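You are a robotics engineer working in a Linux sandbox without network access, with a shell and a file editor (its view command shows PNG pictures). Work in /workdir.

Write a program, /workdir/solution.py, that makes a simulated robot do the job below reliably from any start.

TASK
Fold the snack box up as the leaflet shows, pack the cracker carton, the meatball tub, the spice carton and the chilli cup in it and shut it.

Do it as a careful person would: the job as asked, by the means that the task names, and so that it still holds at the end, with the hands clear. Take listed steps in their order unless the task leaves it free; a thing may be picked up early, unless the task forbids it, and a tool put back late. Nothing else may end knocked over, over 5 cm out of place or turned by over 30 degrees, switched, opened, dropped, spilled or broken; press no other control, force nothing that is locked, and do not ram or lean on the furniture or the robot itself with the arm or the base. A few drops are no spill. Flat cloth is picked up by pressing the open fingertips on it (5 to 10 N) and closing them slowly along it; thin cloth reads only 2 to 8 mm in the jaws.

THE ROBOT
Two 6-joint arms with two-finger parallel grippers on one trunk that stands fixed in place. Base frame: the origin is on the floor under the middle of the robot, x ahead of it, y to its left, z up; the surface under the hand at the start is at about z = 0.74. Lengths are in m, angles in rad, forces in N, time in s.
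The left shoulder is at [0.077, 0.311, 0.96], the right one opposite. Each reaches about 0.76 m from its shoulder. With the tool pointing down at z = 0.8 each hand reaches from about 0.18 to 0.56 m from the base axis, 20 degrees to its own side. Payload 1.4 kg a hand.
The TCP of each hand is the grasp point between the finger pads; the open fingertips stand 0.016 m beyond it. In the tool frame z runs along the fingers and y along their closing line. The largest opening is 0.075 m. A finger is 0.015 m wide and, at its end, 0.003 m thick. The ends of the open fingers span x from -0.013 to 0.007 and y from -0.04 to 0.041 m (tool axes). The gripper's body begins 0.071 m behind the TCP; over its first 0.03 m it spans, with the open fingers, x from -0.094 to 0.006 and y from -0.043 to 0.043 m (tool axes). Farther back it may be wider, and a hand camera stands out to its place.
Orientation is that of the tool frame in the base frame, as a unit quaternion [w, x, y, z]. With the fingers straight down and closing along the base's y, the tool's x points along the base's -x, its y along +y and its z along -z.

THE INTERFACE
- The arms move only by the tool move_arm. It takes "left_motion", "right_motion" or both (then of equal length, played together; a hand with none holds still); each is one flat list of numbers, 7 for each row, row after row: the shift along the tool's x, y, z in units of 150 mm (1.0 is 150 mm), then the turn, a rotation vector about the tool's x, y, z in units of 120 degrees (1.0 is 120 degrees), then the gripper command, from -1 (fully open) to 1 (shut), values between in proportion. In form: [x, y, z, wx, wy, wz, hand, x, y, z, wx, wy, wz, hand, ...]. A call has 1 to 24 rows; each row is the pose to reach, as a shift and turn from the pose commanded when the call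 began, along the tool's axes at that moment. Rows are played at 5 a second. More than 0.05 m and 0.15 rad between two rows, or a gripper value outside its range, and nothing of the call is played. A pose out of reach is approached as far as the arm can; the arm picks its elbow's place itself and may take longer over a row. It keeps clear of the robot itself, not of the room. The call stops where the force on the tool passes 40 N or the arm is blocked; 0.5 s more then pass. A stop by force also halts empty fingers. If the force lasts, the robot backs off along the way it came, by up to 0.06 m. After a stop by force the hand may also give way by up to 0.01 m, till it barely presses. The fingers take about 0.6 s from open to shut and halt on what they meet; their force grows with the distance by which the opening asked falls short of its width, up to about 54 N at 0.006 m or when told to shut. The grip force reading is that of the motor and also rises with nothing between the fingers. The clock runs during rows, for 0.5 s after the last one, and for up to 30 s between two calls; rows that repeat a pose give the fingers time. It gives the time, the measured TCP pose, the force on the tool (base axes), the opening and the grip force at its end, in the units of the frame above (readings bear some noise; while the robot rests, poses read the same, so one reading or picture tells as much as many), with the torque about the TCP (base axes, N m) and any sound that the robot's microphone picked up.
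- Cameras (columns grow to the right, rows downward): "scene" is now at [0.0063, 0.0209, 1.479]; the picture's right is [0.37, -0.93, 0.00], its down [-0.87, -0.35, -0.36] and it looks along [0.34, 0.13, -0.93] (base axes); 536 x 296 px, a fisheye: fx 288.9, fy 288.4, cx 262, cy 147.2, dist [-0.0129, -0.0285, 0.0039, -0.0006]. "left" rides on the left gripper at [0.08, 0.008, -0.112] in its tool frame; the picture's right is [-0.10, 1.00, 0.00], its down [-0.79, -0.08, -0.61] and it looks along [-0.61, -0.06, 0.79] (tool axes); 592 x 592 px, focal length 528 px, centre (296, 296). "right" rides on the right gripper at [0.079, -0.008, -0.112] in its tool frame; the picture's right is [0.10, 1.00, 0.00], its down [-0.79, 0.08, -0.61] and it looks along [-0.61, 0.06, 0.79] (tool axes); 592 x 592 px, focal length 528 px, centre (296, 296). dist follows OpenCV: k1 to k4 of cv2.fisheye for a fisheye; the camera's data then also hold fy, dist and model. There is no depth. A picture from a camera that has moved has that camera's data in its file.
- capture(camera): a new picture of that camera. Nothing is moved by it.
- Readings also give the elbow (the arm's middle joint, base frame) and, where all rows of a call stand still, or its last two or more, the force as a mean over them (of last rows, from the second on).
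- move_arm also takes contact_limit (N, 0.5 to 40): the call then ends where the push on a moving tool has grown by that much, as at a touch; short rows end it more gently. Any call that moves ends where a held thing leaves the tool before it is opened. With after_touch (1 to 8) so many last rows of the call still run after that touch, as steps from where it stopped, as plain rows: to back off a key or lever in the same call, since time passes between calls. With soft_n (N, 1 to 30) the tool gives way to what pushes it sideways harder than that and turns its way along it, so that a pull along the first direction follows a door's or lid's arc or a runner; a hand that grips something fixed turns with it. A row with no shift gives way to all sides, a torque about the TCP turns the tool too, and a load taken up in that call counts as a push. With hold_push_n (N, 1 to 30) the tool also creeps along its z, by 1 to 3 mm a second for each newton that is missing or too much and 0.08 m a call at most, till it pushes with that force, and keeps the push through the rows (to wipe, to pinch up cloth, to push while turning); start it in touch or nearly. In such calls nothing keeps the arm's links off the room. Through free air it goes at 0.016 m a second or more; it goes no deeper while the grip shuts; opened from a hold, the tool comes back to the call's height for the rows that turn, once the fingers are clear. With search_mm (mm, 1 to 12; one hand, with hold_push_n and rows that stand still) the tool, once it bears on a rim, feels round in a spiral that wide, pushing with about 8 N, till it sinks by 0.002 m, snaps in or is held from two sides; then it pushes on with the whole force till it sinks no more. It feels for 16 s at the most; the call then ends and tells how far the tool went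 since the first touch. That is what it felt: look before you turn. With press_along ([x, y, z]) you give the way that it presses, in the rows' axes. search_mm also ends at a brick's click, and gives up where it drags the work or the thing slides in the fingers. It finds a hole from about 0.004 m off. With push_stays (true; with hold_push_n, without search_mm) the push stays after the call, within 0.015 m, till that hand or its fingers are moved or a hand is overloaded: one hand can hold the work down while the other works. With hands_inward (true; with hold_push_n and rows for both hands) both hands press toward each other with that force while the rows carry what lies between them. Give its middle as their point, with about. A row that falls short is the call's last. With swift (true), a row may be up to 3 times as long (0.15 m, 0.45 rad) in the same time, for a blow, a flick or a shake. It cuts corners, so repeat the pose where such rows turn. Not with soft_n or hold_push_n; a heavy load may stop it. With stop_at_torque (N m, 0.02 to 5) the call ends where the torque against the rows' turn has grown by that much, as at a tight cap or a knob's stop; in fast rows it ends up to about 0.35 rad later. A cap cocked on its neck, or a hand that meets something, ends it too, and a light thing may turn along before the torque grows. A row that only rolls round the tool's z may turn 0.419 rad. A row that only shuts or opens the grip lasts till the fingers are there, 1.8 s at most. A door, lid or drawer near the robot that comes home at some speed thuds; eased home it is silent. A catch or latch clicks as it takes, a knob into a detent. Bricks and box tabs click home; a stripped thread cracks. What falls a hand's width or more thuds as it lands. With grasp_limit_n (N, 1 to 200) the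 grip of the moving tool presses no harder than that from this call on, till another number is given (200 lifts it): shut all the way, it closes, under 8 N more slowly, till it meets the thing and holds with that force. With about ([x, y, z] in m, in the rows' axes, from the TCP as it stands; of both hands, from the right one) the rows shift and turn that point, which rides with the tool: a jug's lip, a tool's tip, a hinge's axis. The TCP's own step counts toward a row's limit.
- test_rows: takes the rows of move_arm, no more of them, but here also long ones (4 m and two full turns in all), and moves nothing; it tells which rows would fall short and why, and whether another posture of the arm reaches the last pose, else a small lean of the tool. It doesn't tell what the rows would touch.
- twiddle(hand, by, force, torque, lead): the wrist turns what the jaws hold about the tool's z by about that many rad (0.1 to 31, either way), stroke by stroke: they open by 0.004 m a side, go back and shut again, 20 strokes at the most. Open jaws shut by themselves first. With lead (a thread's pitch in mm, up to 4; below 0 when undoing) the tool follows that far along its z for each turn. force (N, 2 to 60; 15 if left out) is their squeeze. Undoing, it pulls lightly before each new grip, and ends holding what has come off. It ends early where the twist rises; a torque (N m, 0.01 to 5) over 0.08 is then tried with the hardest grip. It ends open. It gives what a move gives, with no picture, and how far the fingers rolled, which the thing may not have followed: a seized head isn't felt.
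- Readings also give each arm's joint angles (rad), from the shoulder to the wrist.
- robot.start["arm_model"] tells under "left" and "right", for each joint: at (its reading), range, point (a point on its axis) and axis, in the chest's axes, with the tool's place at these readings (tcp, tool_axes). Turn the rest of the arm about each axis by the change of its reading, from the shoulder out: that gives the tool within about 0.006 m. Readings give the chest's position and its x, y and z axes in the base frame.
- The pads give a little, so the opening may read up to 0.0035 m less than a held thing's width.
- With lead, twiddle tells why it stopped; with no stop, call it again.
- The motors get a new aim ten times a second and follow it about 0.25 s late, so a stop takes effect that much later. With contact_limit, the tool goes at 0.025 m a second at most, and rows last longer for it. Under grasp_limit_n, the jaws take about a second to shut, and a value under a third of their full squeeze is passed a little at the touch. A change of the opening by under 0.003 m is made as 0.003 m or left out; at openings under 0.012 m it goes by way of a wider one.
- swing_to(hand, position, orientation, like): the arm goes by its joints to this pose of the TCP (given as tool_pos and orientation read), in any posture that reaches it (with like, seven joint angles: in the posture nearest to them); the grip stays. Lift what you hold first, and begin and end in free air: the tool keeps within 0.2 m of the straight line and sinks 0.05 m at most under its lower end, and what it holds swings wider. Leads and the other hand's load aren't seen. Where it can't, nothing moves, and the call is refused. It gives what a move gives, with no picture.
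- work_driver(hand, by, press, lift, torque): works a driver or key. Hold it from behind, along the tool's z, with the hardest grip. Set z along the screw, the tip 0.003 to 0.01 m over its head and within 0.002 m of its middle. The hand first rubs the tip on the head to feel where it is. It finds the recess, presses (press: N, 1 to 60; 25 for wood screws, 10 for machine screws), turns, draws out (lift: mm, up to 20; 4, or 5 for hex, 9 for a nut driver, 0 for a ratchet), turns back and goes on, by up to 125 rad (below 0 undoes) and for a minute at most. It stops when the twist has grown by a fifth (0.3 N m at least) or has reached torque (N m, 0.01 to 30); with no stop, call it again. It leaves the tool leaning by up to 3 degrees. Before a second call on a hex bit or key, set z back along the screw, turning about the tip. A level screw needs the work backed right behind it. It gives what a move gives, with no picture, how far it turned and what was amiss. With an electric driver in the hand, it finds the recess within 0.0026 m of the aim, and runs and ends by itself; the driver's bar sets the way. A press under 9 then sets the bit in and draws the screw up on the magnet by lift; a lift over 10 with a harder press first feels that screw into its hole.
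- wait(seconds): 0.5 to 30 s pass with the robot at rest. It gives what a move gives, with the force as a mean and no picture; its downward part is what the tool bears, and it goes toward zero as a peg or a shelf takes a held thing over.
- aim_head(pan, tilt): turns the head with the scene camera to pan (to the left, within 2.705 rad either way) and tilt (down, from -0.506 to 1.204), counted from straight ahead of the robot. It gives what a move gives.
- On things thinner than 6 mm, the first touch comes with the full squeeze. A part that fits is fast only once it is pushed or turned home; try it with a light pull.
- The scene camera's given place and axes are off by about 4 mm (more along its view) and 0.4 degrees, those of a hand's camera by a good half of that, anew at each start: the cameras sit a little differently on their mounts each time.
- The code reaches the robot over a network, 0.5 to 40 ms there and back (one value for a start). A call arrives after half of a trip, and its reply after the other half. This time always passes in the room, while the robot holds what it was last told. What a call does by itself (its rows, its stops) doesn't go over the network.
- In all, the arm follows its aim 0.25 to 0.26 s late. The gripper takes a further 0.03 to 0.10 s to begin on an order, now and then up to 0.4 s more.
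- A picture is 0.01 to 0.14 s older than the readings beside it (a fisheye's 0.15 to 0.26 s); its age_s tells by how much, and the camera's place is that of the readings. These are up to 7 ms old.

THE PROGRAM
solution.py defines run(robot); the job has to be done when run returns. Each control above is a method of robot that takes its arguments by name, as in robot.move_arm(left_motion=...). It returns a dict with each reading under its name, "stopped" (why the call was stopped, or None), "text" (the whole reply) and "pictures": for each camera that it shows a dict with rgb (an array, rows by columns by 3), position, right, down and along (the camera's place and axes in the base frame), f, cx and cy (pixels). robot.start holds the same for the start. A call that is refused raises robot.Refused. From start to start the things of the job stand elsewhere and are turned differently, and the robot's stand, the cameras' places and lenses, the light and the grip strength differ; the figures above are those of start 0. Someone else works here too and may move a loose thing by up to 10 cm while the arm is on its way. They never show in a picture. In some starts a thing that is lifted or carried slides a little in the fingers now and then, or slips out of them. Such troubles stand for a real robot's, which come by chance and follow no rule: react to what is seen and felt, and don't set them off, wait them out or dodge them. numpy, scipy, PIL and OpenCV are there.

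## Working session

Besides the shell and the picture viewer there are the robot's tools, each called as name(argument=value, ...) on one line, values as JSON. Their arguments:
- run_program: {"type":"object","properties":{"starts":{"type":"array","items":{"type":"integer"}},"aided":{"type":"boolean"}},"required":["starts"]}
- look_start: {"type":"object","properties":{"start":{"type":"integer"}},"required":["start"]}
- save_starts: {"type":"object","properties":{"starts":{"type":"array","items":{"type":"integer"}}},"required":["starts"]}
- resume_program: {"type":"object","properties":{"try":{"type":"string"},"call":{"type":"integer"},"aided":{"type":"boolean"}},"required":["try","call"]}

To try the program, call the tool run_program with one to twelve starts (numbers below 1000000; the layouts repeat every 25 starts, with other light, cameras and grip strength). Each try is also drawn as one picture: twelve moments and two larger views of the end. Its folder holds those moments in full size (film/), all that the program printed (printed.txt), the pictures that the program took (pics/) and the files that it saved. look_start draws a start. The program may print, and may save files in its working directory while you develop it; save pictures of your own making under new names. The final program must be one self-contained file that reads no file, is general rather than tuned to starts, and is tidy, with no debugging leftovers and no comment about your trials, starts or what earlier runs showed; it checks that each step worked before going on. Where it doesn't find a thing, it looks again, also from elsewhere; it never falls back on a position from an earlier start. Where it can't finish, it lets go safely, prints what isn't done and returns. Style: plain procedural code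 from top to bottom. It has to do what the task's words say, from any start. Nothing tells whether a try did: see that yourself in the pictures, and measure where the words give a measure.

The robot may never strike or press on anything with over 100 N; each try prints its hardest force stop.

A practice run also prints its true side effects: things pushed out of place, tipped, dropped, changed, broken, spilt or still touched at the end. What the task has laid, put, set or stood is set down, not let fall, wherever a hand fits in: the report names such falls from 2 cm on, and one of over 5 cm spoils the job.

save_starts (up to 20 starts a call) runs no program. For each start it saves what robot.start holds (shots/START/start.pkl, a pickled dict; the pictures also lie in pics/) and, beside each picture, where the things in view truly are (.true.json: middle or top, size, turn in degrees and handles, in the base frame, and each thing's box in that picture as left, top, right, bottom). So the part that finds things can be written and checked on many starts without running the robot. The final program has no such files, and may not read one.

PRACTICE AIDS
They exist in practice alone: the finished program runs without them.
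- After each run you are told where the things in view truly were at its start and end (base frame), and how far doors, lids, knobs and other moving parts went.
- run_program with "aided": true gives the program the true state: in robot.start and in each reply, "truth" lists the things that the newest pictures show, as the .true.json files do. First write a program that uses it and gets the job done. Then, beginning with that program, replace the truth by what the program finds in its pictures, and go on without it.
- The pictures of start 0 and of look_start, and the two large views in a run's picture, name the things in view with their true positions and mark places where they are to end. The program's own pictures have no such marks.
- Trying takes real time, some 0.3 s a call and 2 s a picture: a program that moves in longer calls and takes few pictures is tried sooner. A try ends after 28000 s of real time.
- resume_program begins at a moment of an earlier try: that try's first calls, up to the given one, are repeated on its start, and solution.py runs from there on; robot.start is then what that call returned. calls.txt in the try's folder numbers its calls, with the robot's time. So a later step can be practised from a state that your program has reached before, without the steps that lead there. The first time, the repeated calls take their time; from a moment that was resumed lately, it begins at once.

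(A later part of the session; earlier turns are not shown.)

run_program(starts=[0,4,10,18,22,23], aided=true)

```text
start 0: the program ran to its end; ended at 1172 s after 592 calls; force stops 0; side effects: none; picture: runs/091_start0/film.png
truly, at the start (base frame, m): snack box middle [0.38, -0.217, 0.742], turned 157.0 degrees; cracker carton middle [0.411, 0.238, 0.761], turned 27.0 degrees; snack box inside top [0.38, -0.219, 0.743], turned 157.0 degrees; meatball tub middle [0.452, 0.028, 0.763], turned 27.0 degrees; spice carton middle [0.392, 0.144, 0.761], turned 27.0 degrees; chilli cup middle [0.489, 0.12, 0.761], turned 27.0 degrees; snack box right front ear middle [0.315, -0.073, 0.741], turned to -0.0 degrees (shut 90.0, open 0.0); snack box right side middle [0.273, -0.172, 0.741], turned to 0.0 degrees (shut 90.0, open 0.0); snack box front wall middle [0.422, -0.119, 0.742], turned to 0.0 degrees (shut 90.0, open 0.0); snack box wall top middle [0.432, -0.094, 0.742], turned to -0.0 degrees (shut 90.0, open 0.0); snack box right back ear middle [0.232, -0.27, 0.741], turned to 0.0 degrees (shut 90.0, open 0.0); snack box inner wall middle [0.443, -0.068, 0.741], turned to -0.0 degrees (shut 90.0, open 0.0); snack box back wall middle [0.339, -0.315, 0.742], turned to -0.0 degrees (shut 90.0, open 0.0); goods board middle [0.437, 0.133, 0.746], turned 27.0 degrees; snack box left front ear middle [0.529, -0.163, 0.742], turned to -0.0 degrees (shut 90.0, open 0.0); snack box right lid wing middle [0.201, -0.37, 0.741], turned to 0.0 degrees (shut 90.0, open 0.0)
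truly, at the end (base frame, m): snack box middle [0.37, -0.209, 0.742], turned 179.0 degrees; cracker carton middle [0.412, 0.255, 0.761], turned 27.0 degrees; snack box inside top [0.37, -0.211, 0.743], turned 179.0 degrees; meatball tub middle [0.452, 0.045, 0.762], turned 27.0 degrees; spice carton middle [0.393, 0.161, 0.76], turned 27.0 degrees; chilli cup middle [0.489, 0.137, 0.761], turned 27.0 degrees; snack box lid flap middle [0.364, -0.513, 0.742], turned to 0.6 degrees (shut 90.0, open 0.0); snack box right lid wing middle [0.26, -0.417, 0.742], turned to 0.1 degrees (shut 90.0, open 0.0); snack box lid middle [0.366, -0.416, 0.741], turned to 0.0 degrees (shut 90.0, open 0.0); snack box right back ear middle [0.27, -0.313, 0.765], turned to -0.7 degrees (shut 90.0, open 0.0); snack box left lid wing middle [0.472, -0.421, 0.742], turned to 0.2 degrees (shut 90.0, open 0.0); snack box back wall middle [0.368, -0.315, 0.742], turned to 0.1 degrees (shut 90.0, open 0.0); snack box left back ear middle [0.465, -0.316, 0.765], turned to -0.6 degrees (shut 90.0, open 0.0)
truly, parts that move: snack box right front ear turns from 90 (shut) to 0 (open) degrees: -0 at the start, -7.2 to 114.9 on the way, 74.8 at the end; snack box right side turns from 90 (shut) to 0 (open) degrees: 0 at the start, 0 to 140.1 on the way, 76.6 at the end; snack box front wall turns from 90 (shut) to 0 (open) degrees: 0 at the start, -1.3 to 10.4 on the way, -0.5 at the end; snack box wall top turns from 90 (shut) to 0 (open) degrees: -0 at the start, -0.1 to 13.7 on the way, 0.5 at the end; snack box right back ear turns from 90 (shut) to 0 (open) degrees: 0 at the start, -7.3 to 0.8 on the way, -0.7 at the end; snack box inner wall turns from 90 (shut) to 0 (open) degrees: -0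 at the start, -0 to 12.8 on the way, 0.6 at the end; snack box back wall turns from 90 (shut) to 0 (open) degrees: -0 at the start, -3 to 0.8 on the way, 0.1 at the end; snack box left front ear turns from 90 (shut) to 0 (open) degrees: -0 at the start, -10.6 to 115.1 on the way, 74.9 at the end

start 4: the program ran to its end; ended at 954 s after 490 calls; force stops 0; side effects: none; picture: runs/091_start4/film.png
truly, at the start (base frame, m): snack box middle [0.392, -0.187, 0.741], turned -180.0 degrees; cracker carton middle [0.344, 0.103, 0.761], turned 144.0 degrees; snack box inside top [0.392, -0.189, 0.743], turned -180.0 degrees; meatball tub middle [0.513, 0.233, 0.762], turned 144.0 degrees; spice carton middle [0.437, 0.128, 0.76], turned 144.0 degrees; chilli cup middle [0.414, 0.225, 0.761], turned 144.0 degrees; snack box right front ear middle [0.275, -0.08, 0.741], turned to -0.0 degrees (shut 90.0, open 0.0); snack box right side middle [0.275, -0.187, 0.741], turned to 0.0 degrees (shut 90.0, open 0.0); goods board middle [0.426, 0.173, 0.746], turned 144.0 degrees; snack box front wall middle [0.391, -0.081, 0.741], turned to -0.0 degrees (shut 90.0, open 0.0); snack box wall top middle [0.391, -0.053, 0.741], turned to -0.0 degrees (shut 90.0, open 0.0); snack box inner wall middle [0.391, -0.025, 0.741], turned to -0.0 degrees (shut 90.0, open 0.0); snack box right back ear middle [0.276, -0.293, 0.741], turned to 0.0 degrees (shut 90.0, open 0.0); snack box back wall middle [0.392, -0.293, 0.741], turned to -0.0 degrees (shut 90.0, open 0.0); snack box left front ear middle [0.507, -0.079, 0.741], turned to -0.0 degrees (shut 90.0, open 0.0); snack box left side middle [0.508, -0.186, 0.741], turned to 0.0 degrees (shut 90.0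, open 0.0)
truly, at the end (base frame, m): snack box middle [0.364, -0.244, 0.742], turned -179.0 degrees; cracker carton middle [0.344, 0.103, 0.761], turned 144.0 degrees; snack box inside top [0.364, -0.246, 0.743], turned -179.0 degrees; meatball tub middle [0.513, 0.233, 0.762], turned 144.0 degrees; spice carton middle [0.437, 0.128, 0.76], turned 144.0 degrees; chilli cup middle [0.414, 0.225, 0.761], turned 144.0 degrees; snack box right front ear middle [0.293, -0.16, 0.772], turned to 75.2 degrees (shut 90.0, open 0.0); snack box right side middle [0.267, -0.246, 0.766], turned to 77.6 degrees (shut 90.0, open 0.0); snack box front wall middle [0.361, -0.138, 0.742], turned to 0.1 degrees (shut 90.0, open 0.0); snack box left front ear middle [0.43, -0.157, 0.771], turned to 75.1 degrees (shut 90.0, open 0.0); snack box wall top middle [0.361, -0.11, 0.742], turned to 0.9 degrees (shut 90.0, open 0.0); snack box right back ear middle [0.269, -0.352, 0.765], turned to -0.6 degrees (shut 90.0, open 0.0); snack box left side middle [0.46, -0.242, 0.766], turned to 78.4 degrees (shut 90.0, open 0.0); snack box inner wall middle [0.36, -0.083, 0.743], turned to 1.0 degrees (shut 90.0, open 0.0); snack box back wall middle [0.366, -0.35, 0.742], turned to -0.0 degrees (shut 90.0, open 0.0); snack box left back ear middle [0.462, -0.348, 0.765], turned to -0.3 degrees (shut 90.0, open 0.0)
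truly, parts that move: snack box right front ear turns from 90 (shut) to 0 (open) degrees: -0 at the start, -9 to 115.1 on the way, 75.2 at the end; snack box right side turns from 90 (shut) to 0 (open) degrees: 0 at the start, 0 to 141.1 on the way, 77.6 at the end; snack box front wall turns from 90 (shut) to 0 (open) degrees: -0 at the start, -1.5 to 10.8 on the way, 0.1 at the end; snack box wall top turns from 90 (shut) to 0 (open) degrees: -0 at the start, -0.1 to 14 on the way, 0.9 at the end; snack box inner wall turns from 90 (shut) to 0 (open) degrees: -0 at the start, -0 to 13.2 on the way, 1 at the end; snack box right back ear turns from 90 (shut) to 0 (open) degrees: 0 at the start, -9.1 to 1.5 on the way, -0.6 at the end; snack box back wall turns from 90 (shut) to 0 (open) degrees: -0 at the start, -2.8 to 1 on the way, -0 at the end; snack box left front ear turns from 90 (shut) to 0 (open) degrees: -0 at the start, -8.7 to 115.4 on the way, 75.1 at the end

start 10: the program ran to its end; ended at 1031 s after 551 calls; force stops 0; side effects: none; picture: runs/091_start10/film.png
truly, at the start (base frame, m): snack box middle [0.435, -0.17, 0.741], turned 175.0 degrees; cracker carton middle [0.682, 0.206, 0.761], turned -81.0 degrees; snack box inside top [0.434, -0.172, 0.743], turned 175.0 degrees; meatball tub middle [0.47, 0.232, 0.762], turned -81.0 degrees; spice carton middle [0.598, 0.253, 0.76], turned -81.0 degrees; chilli cup middle [0.547, 0.168, 0.761], turned -81.0 degrees; snack box right side middle [0.319, -0.159, 0.741], turned to 0.0 degrees (shut 90.0, open 0.0); snack box right front ear middle [0.329, -0.053, 0.741], turned to -0.0 degrees (shut 90.0, open 0.0); snack box right back ear middle [0.309, -0.265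, 0.741], turned to 0.0 degrees (shut 90.0, open 0.0); snack box front wall middle [0.444, -0.064, 0.741], turned to -0.0 degrees (shut 90.0, open 0.0); snack box wall top middle [0.447, -0.037, 0.741], turned to -0.0 degrees (shut 90.0, open 0.0); snack box inner wall middle [0.449, -0.009, 0.741], turned to 0.0 degrees (shut 90.0, open 0.0); snack box back wall middle [0.425, -0.276, 0.741], turned to -0.0 degrees (shut 90.0, open 0.0); snack box right lid wing middle [0.31, -0.37, 0.741], turned to 0.0 degrees (shut 90.0, open 0.0); snack box left side middle [0.55, -0.181, 0.741], turned to 0.0 degrees (shut 90.0, open 0.0); snack box left front ear middle [0.56, -0.074, 0.741], turned to -0.0 degrees (shut 90.0, open 0.0)
truly, at the end (base frame, m): snack box middle [0.473, -0.24, 0.742], turned -173.0 degrees; cracker carton middle [0.682, 0.206, 0.761], turned -81.0 degrees; snack box inside top [0.474, -0.242, 0.743], turned -173.0 degrees; meatball tub middle [0.47, 0.232, 0.762], turned -81.0 degrees; spice carton middle [0.598, 0.253, 0.76], turned -81.0 degrees; chilli cup middle [0.547, 0.168, 0.761], turned -81.0 degrees; snack box front wall middle [0.461, -0.134, 0.741], turned to -0.0 degrees (shut 90.0, open 0.0); snack box right front ear middle [0.349, -0.146, 0.755], turned to 0.2 degrees (shut 90.0, open 0.0); snack box wall top middle [0.457, -0.107, 0.742], turned to 0.0 degrees (shut 90.0, open 0.0); snack box inner wall middle [0.454, -0.079, 0.742], turned to 0.0 degrees (shut 90.0, open 0.0); snack box right side middle [0.362, -0.253, 0.755], turned to 33.1 degrees (shut 90.0, open 0.0); snack box left front ear middle [0.564, -0.121, 0.762], turned to -0.8 degrees (shut 90.0, open 0.0); snack box left side middle [0.577, -0.227, 0.763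], turned to 59.7 degrees (shut 90.0, open 0.0); snack box back wall middle [0.486, -0.345, 0.742], turned to -0.0 degrees (shut 90.0, open 0.0); snack box right back ear middle [0.375, -0.358, 0.755], turned to 0.8 degrees (shut 90.0, open 0.0); snack box left back ear middle [0.589, -0.332, 0.762], turned to -0.7 degrees (shut 90.0, open 0.0)
truly, parts that move: snack box right side turns from 90 (shut) to 0 (open) degrees: 0 at the start, -0.1 to 64.7 on the way, 33.1 at the end; snack box right front ear turns from 90 (shut) to 0 (open) degrees: -0 at the start, -0 to 1 on the way, 0.2 at the end; snack box right back ear turns from 90 (shut) to 0 (open) degrees: 0 at the start, -1.5 to 0.9 on the way, 0.8 at the end; snack box front wall turns from 90 (shut) to 0 (open) degrees: -0 at the start, -0 to 2.2 on the way, -0 at the end; snack box wall top turns from 90 (shut) to 0 (open) degrees: -0 at the start, -0.1 to 0.7 on the way, 0 at the end; snack box inner wall turns from 90 (shut) to 0 (open) degrees: 0 at the start, 0 to 0.1 on the way, 0 at the end; snack box back wall turns from 90 (shut) to 0 (open) degrees: -0 at the start, -1.8 to 0.4 on the way, -0 at the end; snack box right lid wing turns from 90 (shut) to 0 (open) degrees: 0 at the start, 0 to 0.1 on the way, 0.1 at the end

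start 18: the program ran to its end; ended at 975 s after 532 calls; force stops 2, the hardest at 40 N; side effects: none; picture: runs/091_start18/film.png
truly, at the start (base frame, m): snack box middle [0.496, -0.228, 0.741], turned 167.0 degrees; cracker carton middle [0.488, 0.103, 0.761], turned 96.0 degrees; snack box inside top [0.495, -0.23, 0.743], turned 167.0 degrees; meatball tub middle [0.698, 0.064, 0.762], turned 96.0 degrees; spice carton middle [0.569, 0.051, 0.76], turned 96.0 degrees; chilli cup middle [0.626, 0.133, 0.761], turned 96.0 degrees; snack box right side middle [0.382, -0.203, 0.741], turned to 0.0 degrees (shut 90.0, open 0.0); snack box right front ear middle [0.406, -0.098, 0.741], turned to -0.0 degrees (shut 90.0, open 0.0); snack box right back ear middle [0.36, -0.307, 0.741], turned to 0.0 degrees (shut 90.0, open 0.0); snack box front wall middle [0.519, -0.125, 0.741], turned to -0.0 degrees (shut 90.0, open 0.0); snack box wall top middle [0.525, -0.098, 0.741], turned to -0.0 degrees (shut 90.0, open 0.0); snack box back wall middle [0.473, -0.332, 0.741], turned to -0.0 degrees (shut 90.0, open 0.0); snack box inner wall middle [0.531, -0.071, 0.741], turned to 0.0 degrees (shut 90.0, open 0.0); snack box right lid wing middle [0.347, -0.411, 0.741], turned to 0.0 degrees (shut 90.0, open 0.0); snack box left side middle [0.609, -0.254, 0.741], turned to 0.0 degrees (shut 90.0, open 0.0); snack box lid middle [0.451, -0.431, 0.741], turned to 0.0 degrees (shut 90.0, open 0.0)
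truly, at the end (base frame, m): snack box middle [0.454, -0.246, 0.742], turned -178.0 degrees; cracker carton middle [0.488, 0.103, 0.761], turned 96.0 degrees; snack box inside top [0.454, -0.248, 0.743], turned -178.0 degrees; meatball tub middle [0.698, 0.064, 0.762], turned 96.0 degrees; spice carton middle [0.569, 0.051, 0.76], turned 96.0 degrees; chilli cup middle [0.626, 0.133, 0.761], turned 96.0 degrees; snack box right side middle [0.339, -0.251, 0.749], turned to 17.3 degrees (shut 90.0, open 0.0); snack box right front ear middle [0.335, -0.144, 0.749], turned to 0.9 degrees (shut 90.0, open 0.0); snack box front wall middle [0.45, -0.14, 0.742], turned to 0.0 degrees (shut 90.0, open 0.0); snack box wall top middle [0.449, -0.112, 0.742], turned to -0.0 degrees (shut 90.0, open 0.0); snack box inner wall middle [0.447, -0.085, 0.741], turned to 0.0 degrees (shut 90.0, open 0.0); snack box right back ear middle [0.344, -0.357, 0.749], turned to 0.7 degrees (shut 90.0, open 0.0); snack box back wall middle [0.459, -0.353, 0.742], turned to -0.0 degrees (shut 90.0, open 0.0); snack box left side middle [0.567, -0.242, 0.754], turned to 30.7 degrees (shut 90.0, open 0.0); snack box left front ear middle [0.562, -0.134, 0.754], turned to 0.8 degrees (shut 90.0, open 0.0); snack box left back ear middle [0.571, -0.347, 0.754], turned to 0.1 degrees (shut 90.0, open 0.0)
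truly, parts that move: snack box right side turns from 90 (shut) to 0 (open) degrees: 0 at the start, 0 to 38.2 on the way, 17.3 at the end; snack box right front ear turns from 90 (shut) to 0 (open) degrees: -0 at the start, -0 to 2.2 on the way, 0.9 at the end; snack box right back ear turns from 90 (shut) to 0 (open) degrees: 0 at the start, -1.1 to 0.8 on the way, 0.7 at the end; snack box front wall turns from 90 (shut) to 0 (open) degrees: -0 at the start, -0 to 2.3 on the way, 0 at the end; snack box wall top turns from 90 (shut) to 0 (open) degrees: -0 at the start, -0.1 to 0.8 on the way, -0 at the end; snack box back wall turns from 90 (shut) to 0 (open) degrees: -0 at the start, -1.8 to 2 on the way, -0 at the end; snack box inner wall turns from 90 (shut) to 0 (open) degrees: 0 at the start, 0 to 0.1 on the way, 0 at the end; snack box right lid wing turns from 90 (shut) to 0 (open) degrees: 0 at the start, 0 to 0.1 on the way, 0.1 at the end

start 22: the program ran to its end; ended at 1965 s after 998 calls; force stops 1, the hardest at 40 N; side effects: none; picture: runs/091_start22/film.png
truly, at the start (base frame, m): snack box middle [0.485, -0.117, 0.741], turned 167.0 degrees; cracker carton middle [0.507, 0.205, 0.761], turned 142.0 degrees; meatball tub middle [0.681, 0.329, 0.762], turned 142.0 degrees; spice carton middle [0.6, 0.227, 0.76], turned 142.0 degrees; chilli cup middle [0.582, 0.325, 0.761], turned 142.0 degrees; snack box right side middle [0.372, -0.091, 0.741], turned to 0.0 degrees (shut 90.0, open 0.0); snack box right front ear middle [0.396, 0.014, 0.741], turned to -0.0 degrees (shut 90.0, open 0.0); snack box right back ear middle [0.349, -0.194, 0.741], turned to 0.0 degrees (shut 90.0, open 0.0); snack box front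 wall middle [0.509, -0.013, 0.741], turned to -0.0 degrees (shut 90.0, open 0.0); snack box wall top middle [0.515, 0.014, 0.741], turned to -0.0 degrees (shut 90.0, open 0.0); snack box inner wall middle [0.522, 0.041, 0.741], turned to -0.0 degrees (shut 90.0, open 0.0); snack box back wall middle [0.462, -0.22, 0.741], turned to -0.0 degrees (shut 90.0, open 0.0); snack box right lid wing middle [0.335, -0.298, 0.741], turned to 0.0 degrees (shut 90.0, open 0.0); snack box lid middle [0.439, -0.319, 0.741], turned to 0.0 degrees (shut 90.0, open 0.0); snack box left side middle [0.599, -0.143, 0.741], turned to 0.0 degrees (shut 90.0, open 0.0); snack box left front ear middle [0.623, -0.038, 0.741], turned to -0.0 degrees (shut 90.0, open 0.0)
truly, at the end (base frame, m): snack box middle [0.372, -0.199, 0.742], turned 177.0 degrees; cracker carton middle [0.507, 0.205, 0.761], turned 142.0 degrees; snack box inside top [0.372, -0.201, 0.743], turned 177.0 degrees; meatball tub middle [0.681, 0.329, 0.762], turned 142.0 degrees; spice carton middle [0.6, 0.227, 0.76], turned 142.0 degrees; chilli cup middle [0.582, 0.325, 0.761], turned 142.0 degrees; snack box lid flap middle [0.354, -0.502, 0.742], turned to 0.5 degrees (shut 90.0, open 0.0); snack box right lid wing middle [0.254, -0.403, 0.742], turned to 0.3 degrees (shut 90.0, open 0.0); snack box lid middle [0.359, -0.406, 0.741], turned to 0.0 degrees (shut 90.0, open 0.0); snack box right back ear middle [0.267, -0.299, 0.765], turned to -0.6 degrees (shut 90.0, open 0.0); snack box left lid wing middle [0.465, -0.415, 0.742], turned to 0.4 degrees (shut 90.0, open 0.0); snack box back wall middle [0.365, -0.305, 0.742], turned to -0.0 degrees (shut 90.0, open 0.0)
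truly, parts that move: snack box right side turns from 90 (shut) to 0 (open) degrees: 0 at the start, 0 to 140.8 on the way, 74.6 at the end; snack box right front ear turns from 90 (shut) to 0 (open) degrees: -0 at the start, -8.7 to 115.4 on the way, 75 at the end; snack box right back ear turns from 90 (shut) to 0 (open) degrees: 0 at the start, -8.8 to 0.4 on the way, -0.6 at the end; snack box front wall turns from 90 (shut) to 0 (open) degrees: -0 at the start, -0.1 to 90.6 on the way, 14.7 at the end; snack box wall top turns from 90 (shut) to 0 (open) degrees: -0 at the start, -0.1 to 94.2 on the way, 44.5 at the end; snack box inner wall turns from 90 (shut) to 0 (open) degrees: -0 at the start, -0 to 55.7 on the way, 23.8 at the end; snack box back wall turns from 90 (shut) to 0 (open) degrees: -0 at the start, -2.3 to 1.4 on the way, -0 at the end; snack box right lid wing turns from 90 (shut) to 0 (open) degrees: 0 at the start, 0 to 0.3 on the way, 0.3 at the end

start 23: the program ran to its end; ended at 1612 s after 748 calls; force stops 0; side effects: none; picture: runs/091_start23/film.png
truly, at the start (base frame, m): snack box middle [0.412, -0.288, 0.741], turned 179.0 degrees; cracker carton middle [0.489, 0.187, 0.761], turned 2.0 degrees; snack box inside top [0.412, -0.289, 0.743], turned 179.0 degrees; meatball tub middle [0.436, -0.02, 0.762], turned 2.0 degrees; spice carton middle [0.432, 0.11, 0.76], turned 2.0 degrees; chilli cup middle [0.509, 0.048, 0.761], turned 2.0 degrees; snack box right front ear middle [0.299, -0.177, 0.741], turned to -0.0 degrees (shut 90.0, open 0.0); snack box right side middle [0.296, -0.285, 0.741], turned to 0.0 degrees (shut 90.0, open 0.0); snack box front wall middle [0.415, -0.182, 0.741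], turned to -0.0 degrees (shut 90.0, open 0.0); snack box wall top middle [0.415, -0.154, 0.741], turned to -0.0 degrees (shut 90.0, open 0.0); snack box inner wall middle [0.416, -0.126, 0.741], turned to 0.0 degrees (shut 90.0, open 0.0); snack box right back ear middle [0.293, -0.391, 0.741], turned to 0.0 degrees (shut 90.0, open 0.0); snack box left front ear middle [0.531, -0.183, 0.741], turned to -0.0 degrees (shut 90.0, open 0.0); snack box back wall middle [0.409, -0.394, 0.741], turned to -0.0 degrees (shut 90.0, open 0.0); snack box left side middle [0.528, -0.291, 0.741], turned to 0.0 degrees (shut 90.0, open 0.0); goods board middle [0.468, 0.081, 0.746], turned 2.0 degrees
truly, at the end (base frame, m): snack box middle [0.363, -0.2, 0.742], turned 176.0 degrees; cracker carton middle [0.489, 0.187, 0.761], turned 2.0 degrees; snack box inside top [0.363, -0.201, 0.743], turned 176.0 degrees; meatball tub middle [0.436, -0.02, 0.762], turned 2.0 degrees; spice carton middle [0.432, 0.11, 0.76], turned 2.0 degrees; chilli cup middle [0.509, 0.048, 0.761], turned 2.0 degrees; snack box lid flap middle [0.342, -0.503, 0.742], turned to 0.2 degrees (shut 90.0, open 0.0); snack box right lid wing middle [0.243, -0.402, 0.742], turned to 0.1 degrees (shut 90.0, open 0.0); snack box lid middle [0.349, -0.406, 0.741], turned to 0.0 degrees (shut 90.0, open 0.0); snack box right back ear middle [0.258, -0.298, 0.765], turned to -0.5 degrees (shut 90.0, open 0.0); snack box left lid wing middle [0.454, -0.417, 0.742], turned to 1.3 degrees (shut 90.0, open 0.0); snack box back wall middle [0.356, -0.306, 0.742], turned to -0.0 degrees (shut 90.0, open 0.0)
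truly, parts that move: snack box right front ear turns from 90 (shut) to 0 (open) degrees: -0 at the start, -10.7 to 115.4 on the way, 75 at the end; snack box right side turns from 90 (shut) to 0 (open) degrees: 0 at the start, 0 to 141.9 on the way, 76.3 at the end; snack box front wall turns from 90 (shut) to 0 (open) degrees: -0 at the start, -0.6 to 90.6 on the way, 13 at the end; snack box wall top turns from 90 (shut) to 0 (open) degrees: -0 at the start, -0.1 to 96.2 on the way, 42.1 at the end; snack box inner wall turns from 90 (shut) to 0 (open) degrees: 0 at the start, 0 to 82.2 on the way, 34.5 at the end; snack box right back ear turns from 90 (shut) to 0 (open) degrees: 0 at the start, -10.9 to 0.7 on the way, -0.5 at the end; snack box left front ear turns from 90 (shut) to 0 (open) degrees: -0 at the start, -8.4 to 115.9 on the way, 73.3 at the end; snack box back wall turns from 90 (shut) to 0 (open) degrees: -0 at the start, -2.2 to 2.4 on the way, -0 at the end
```

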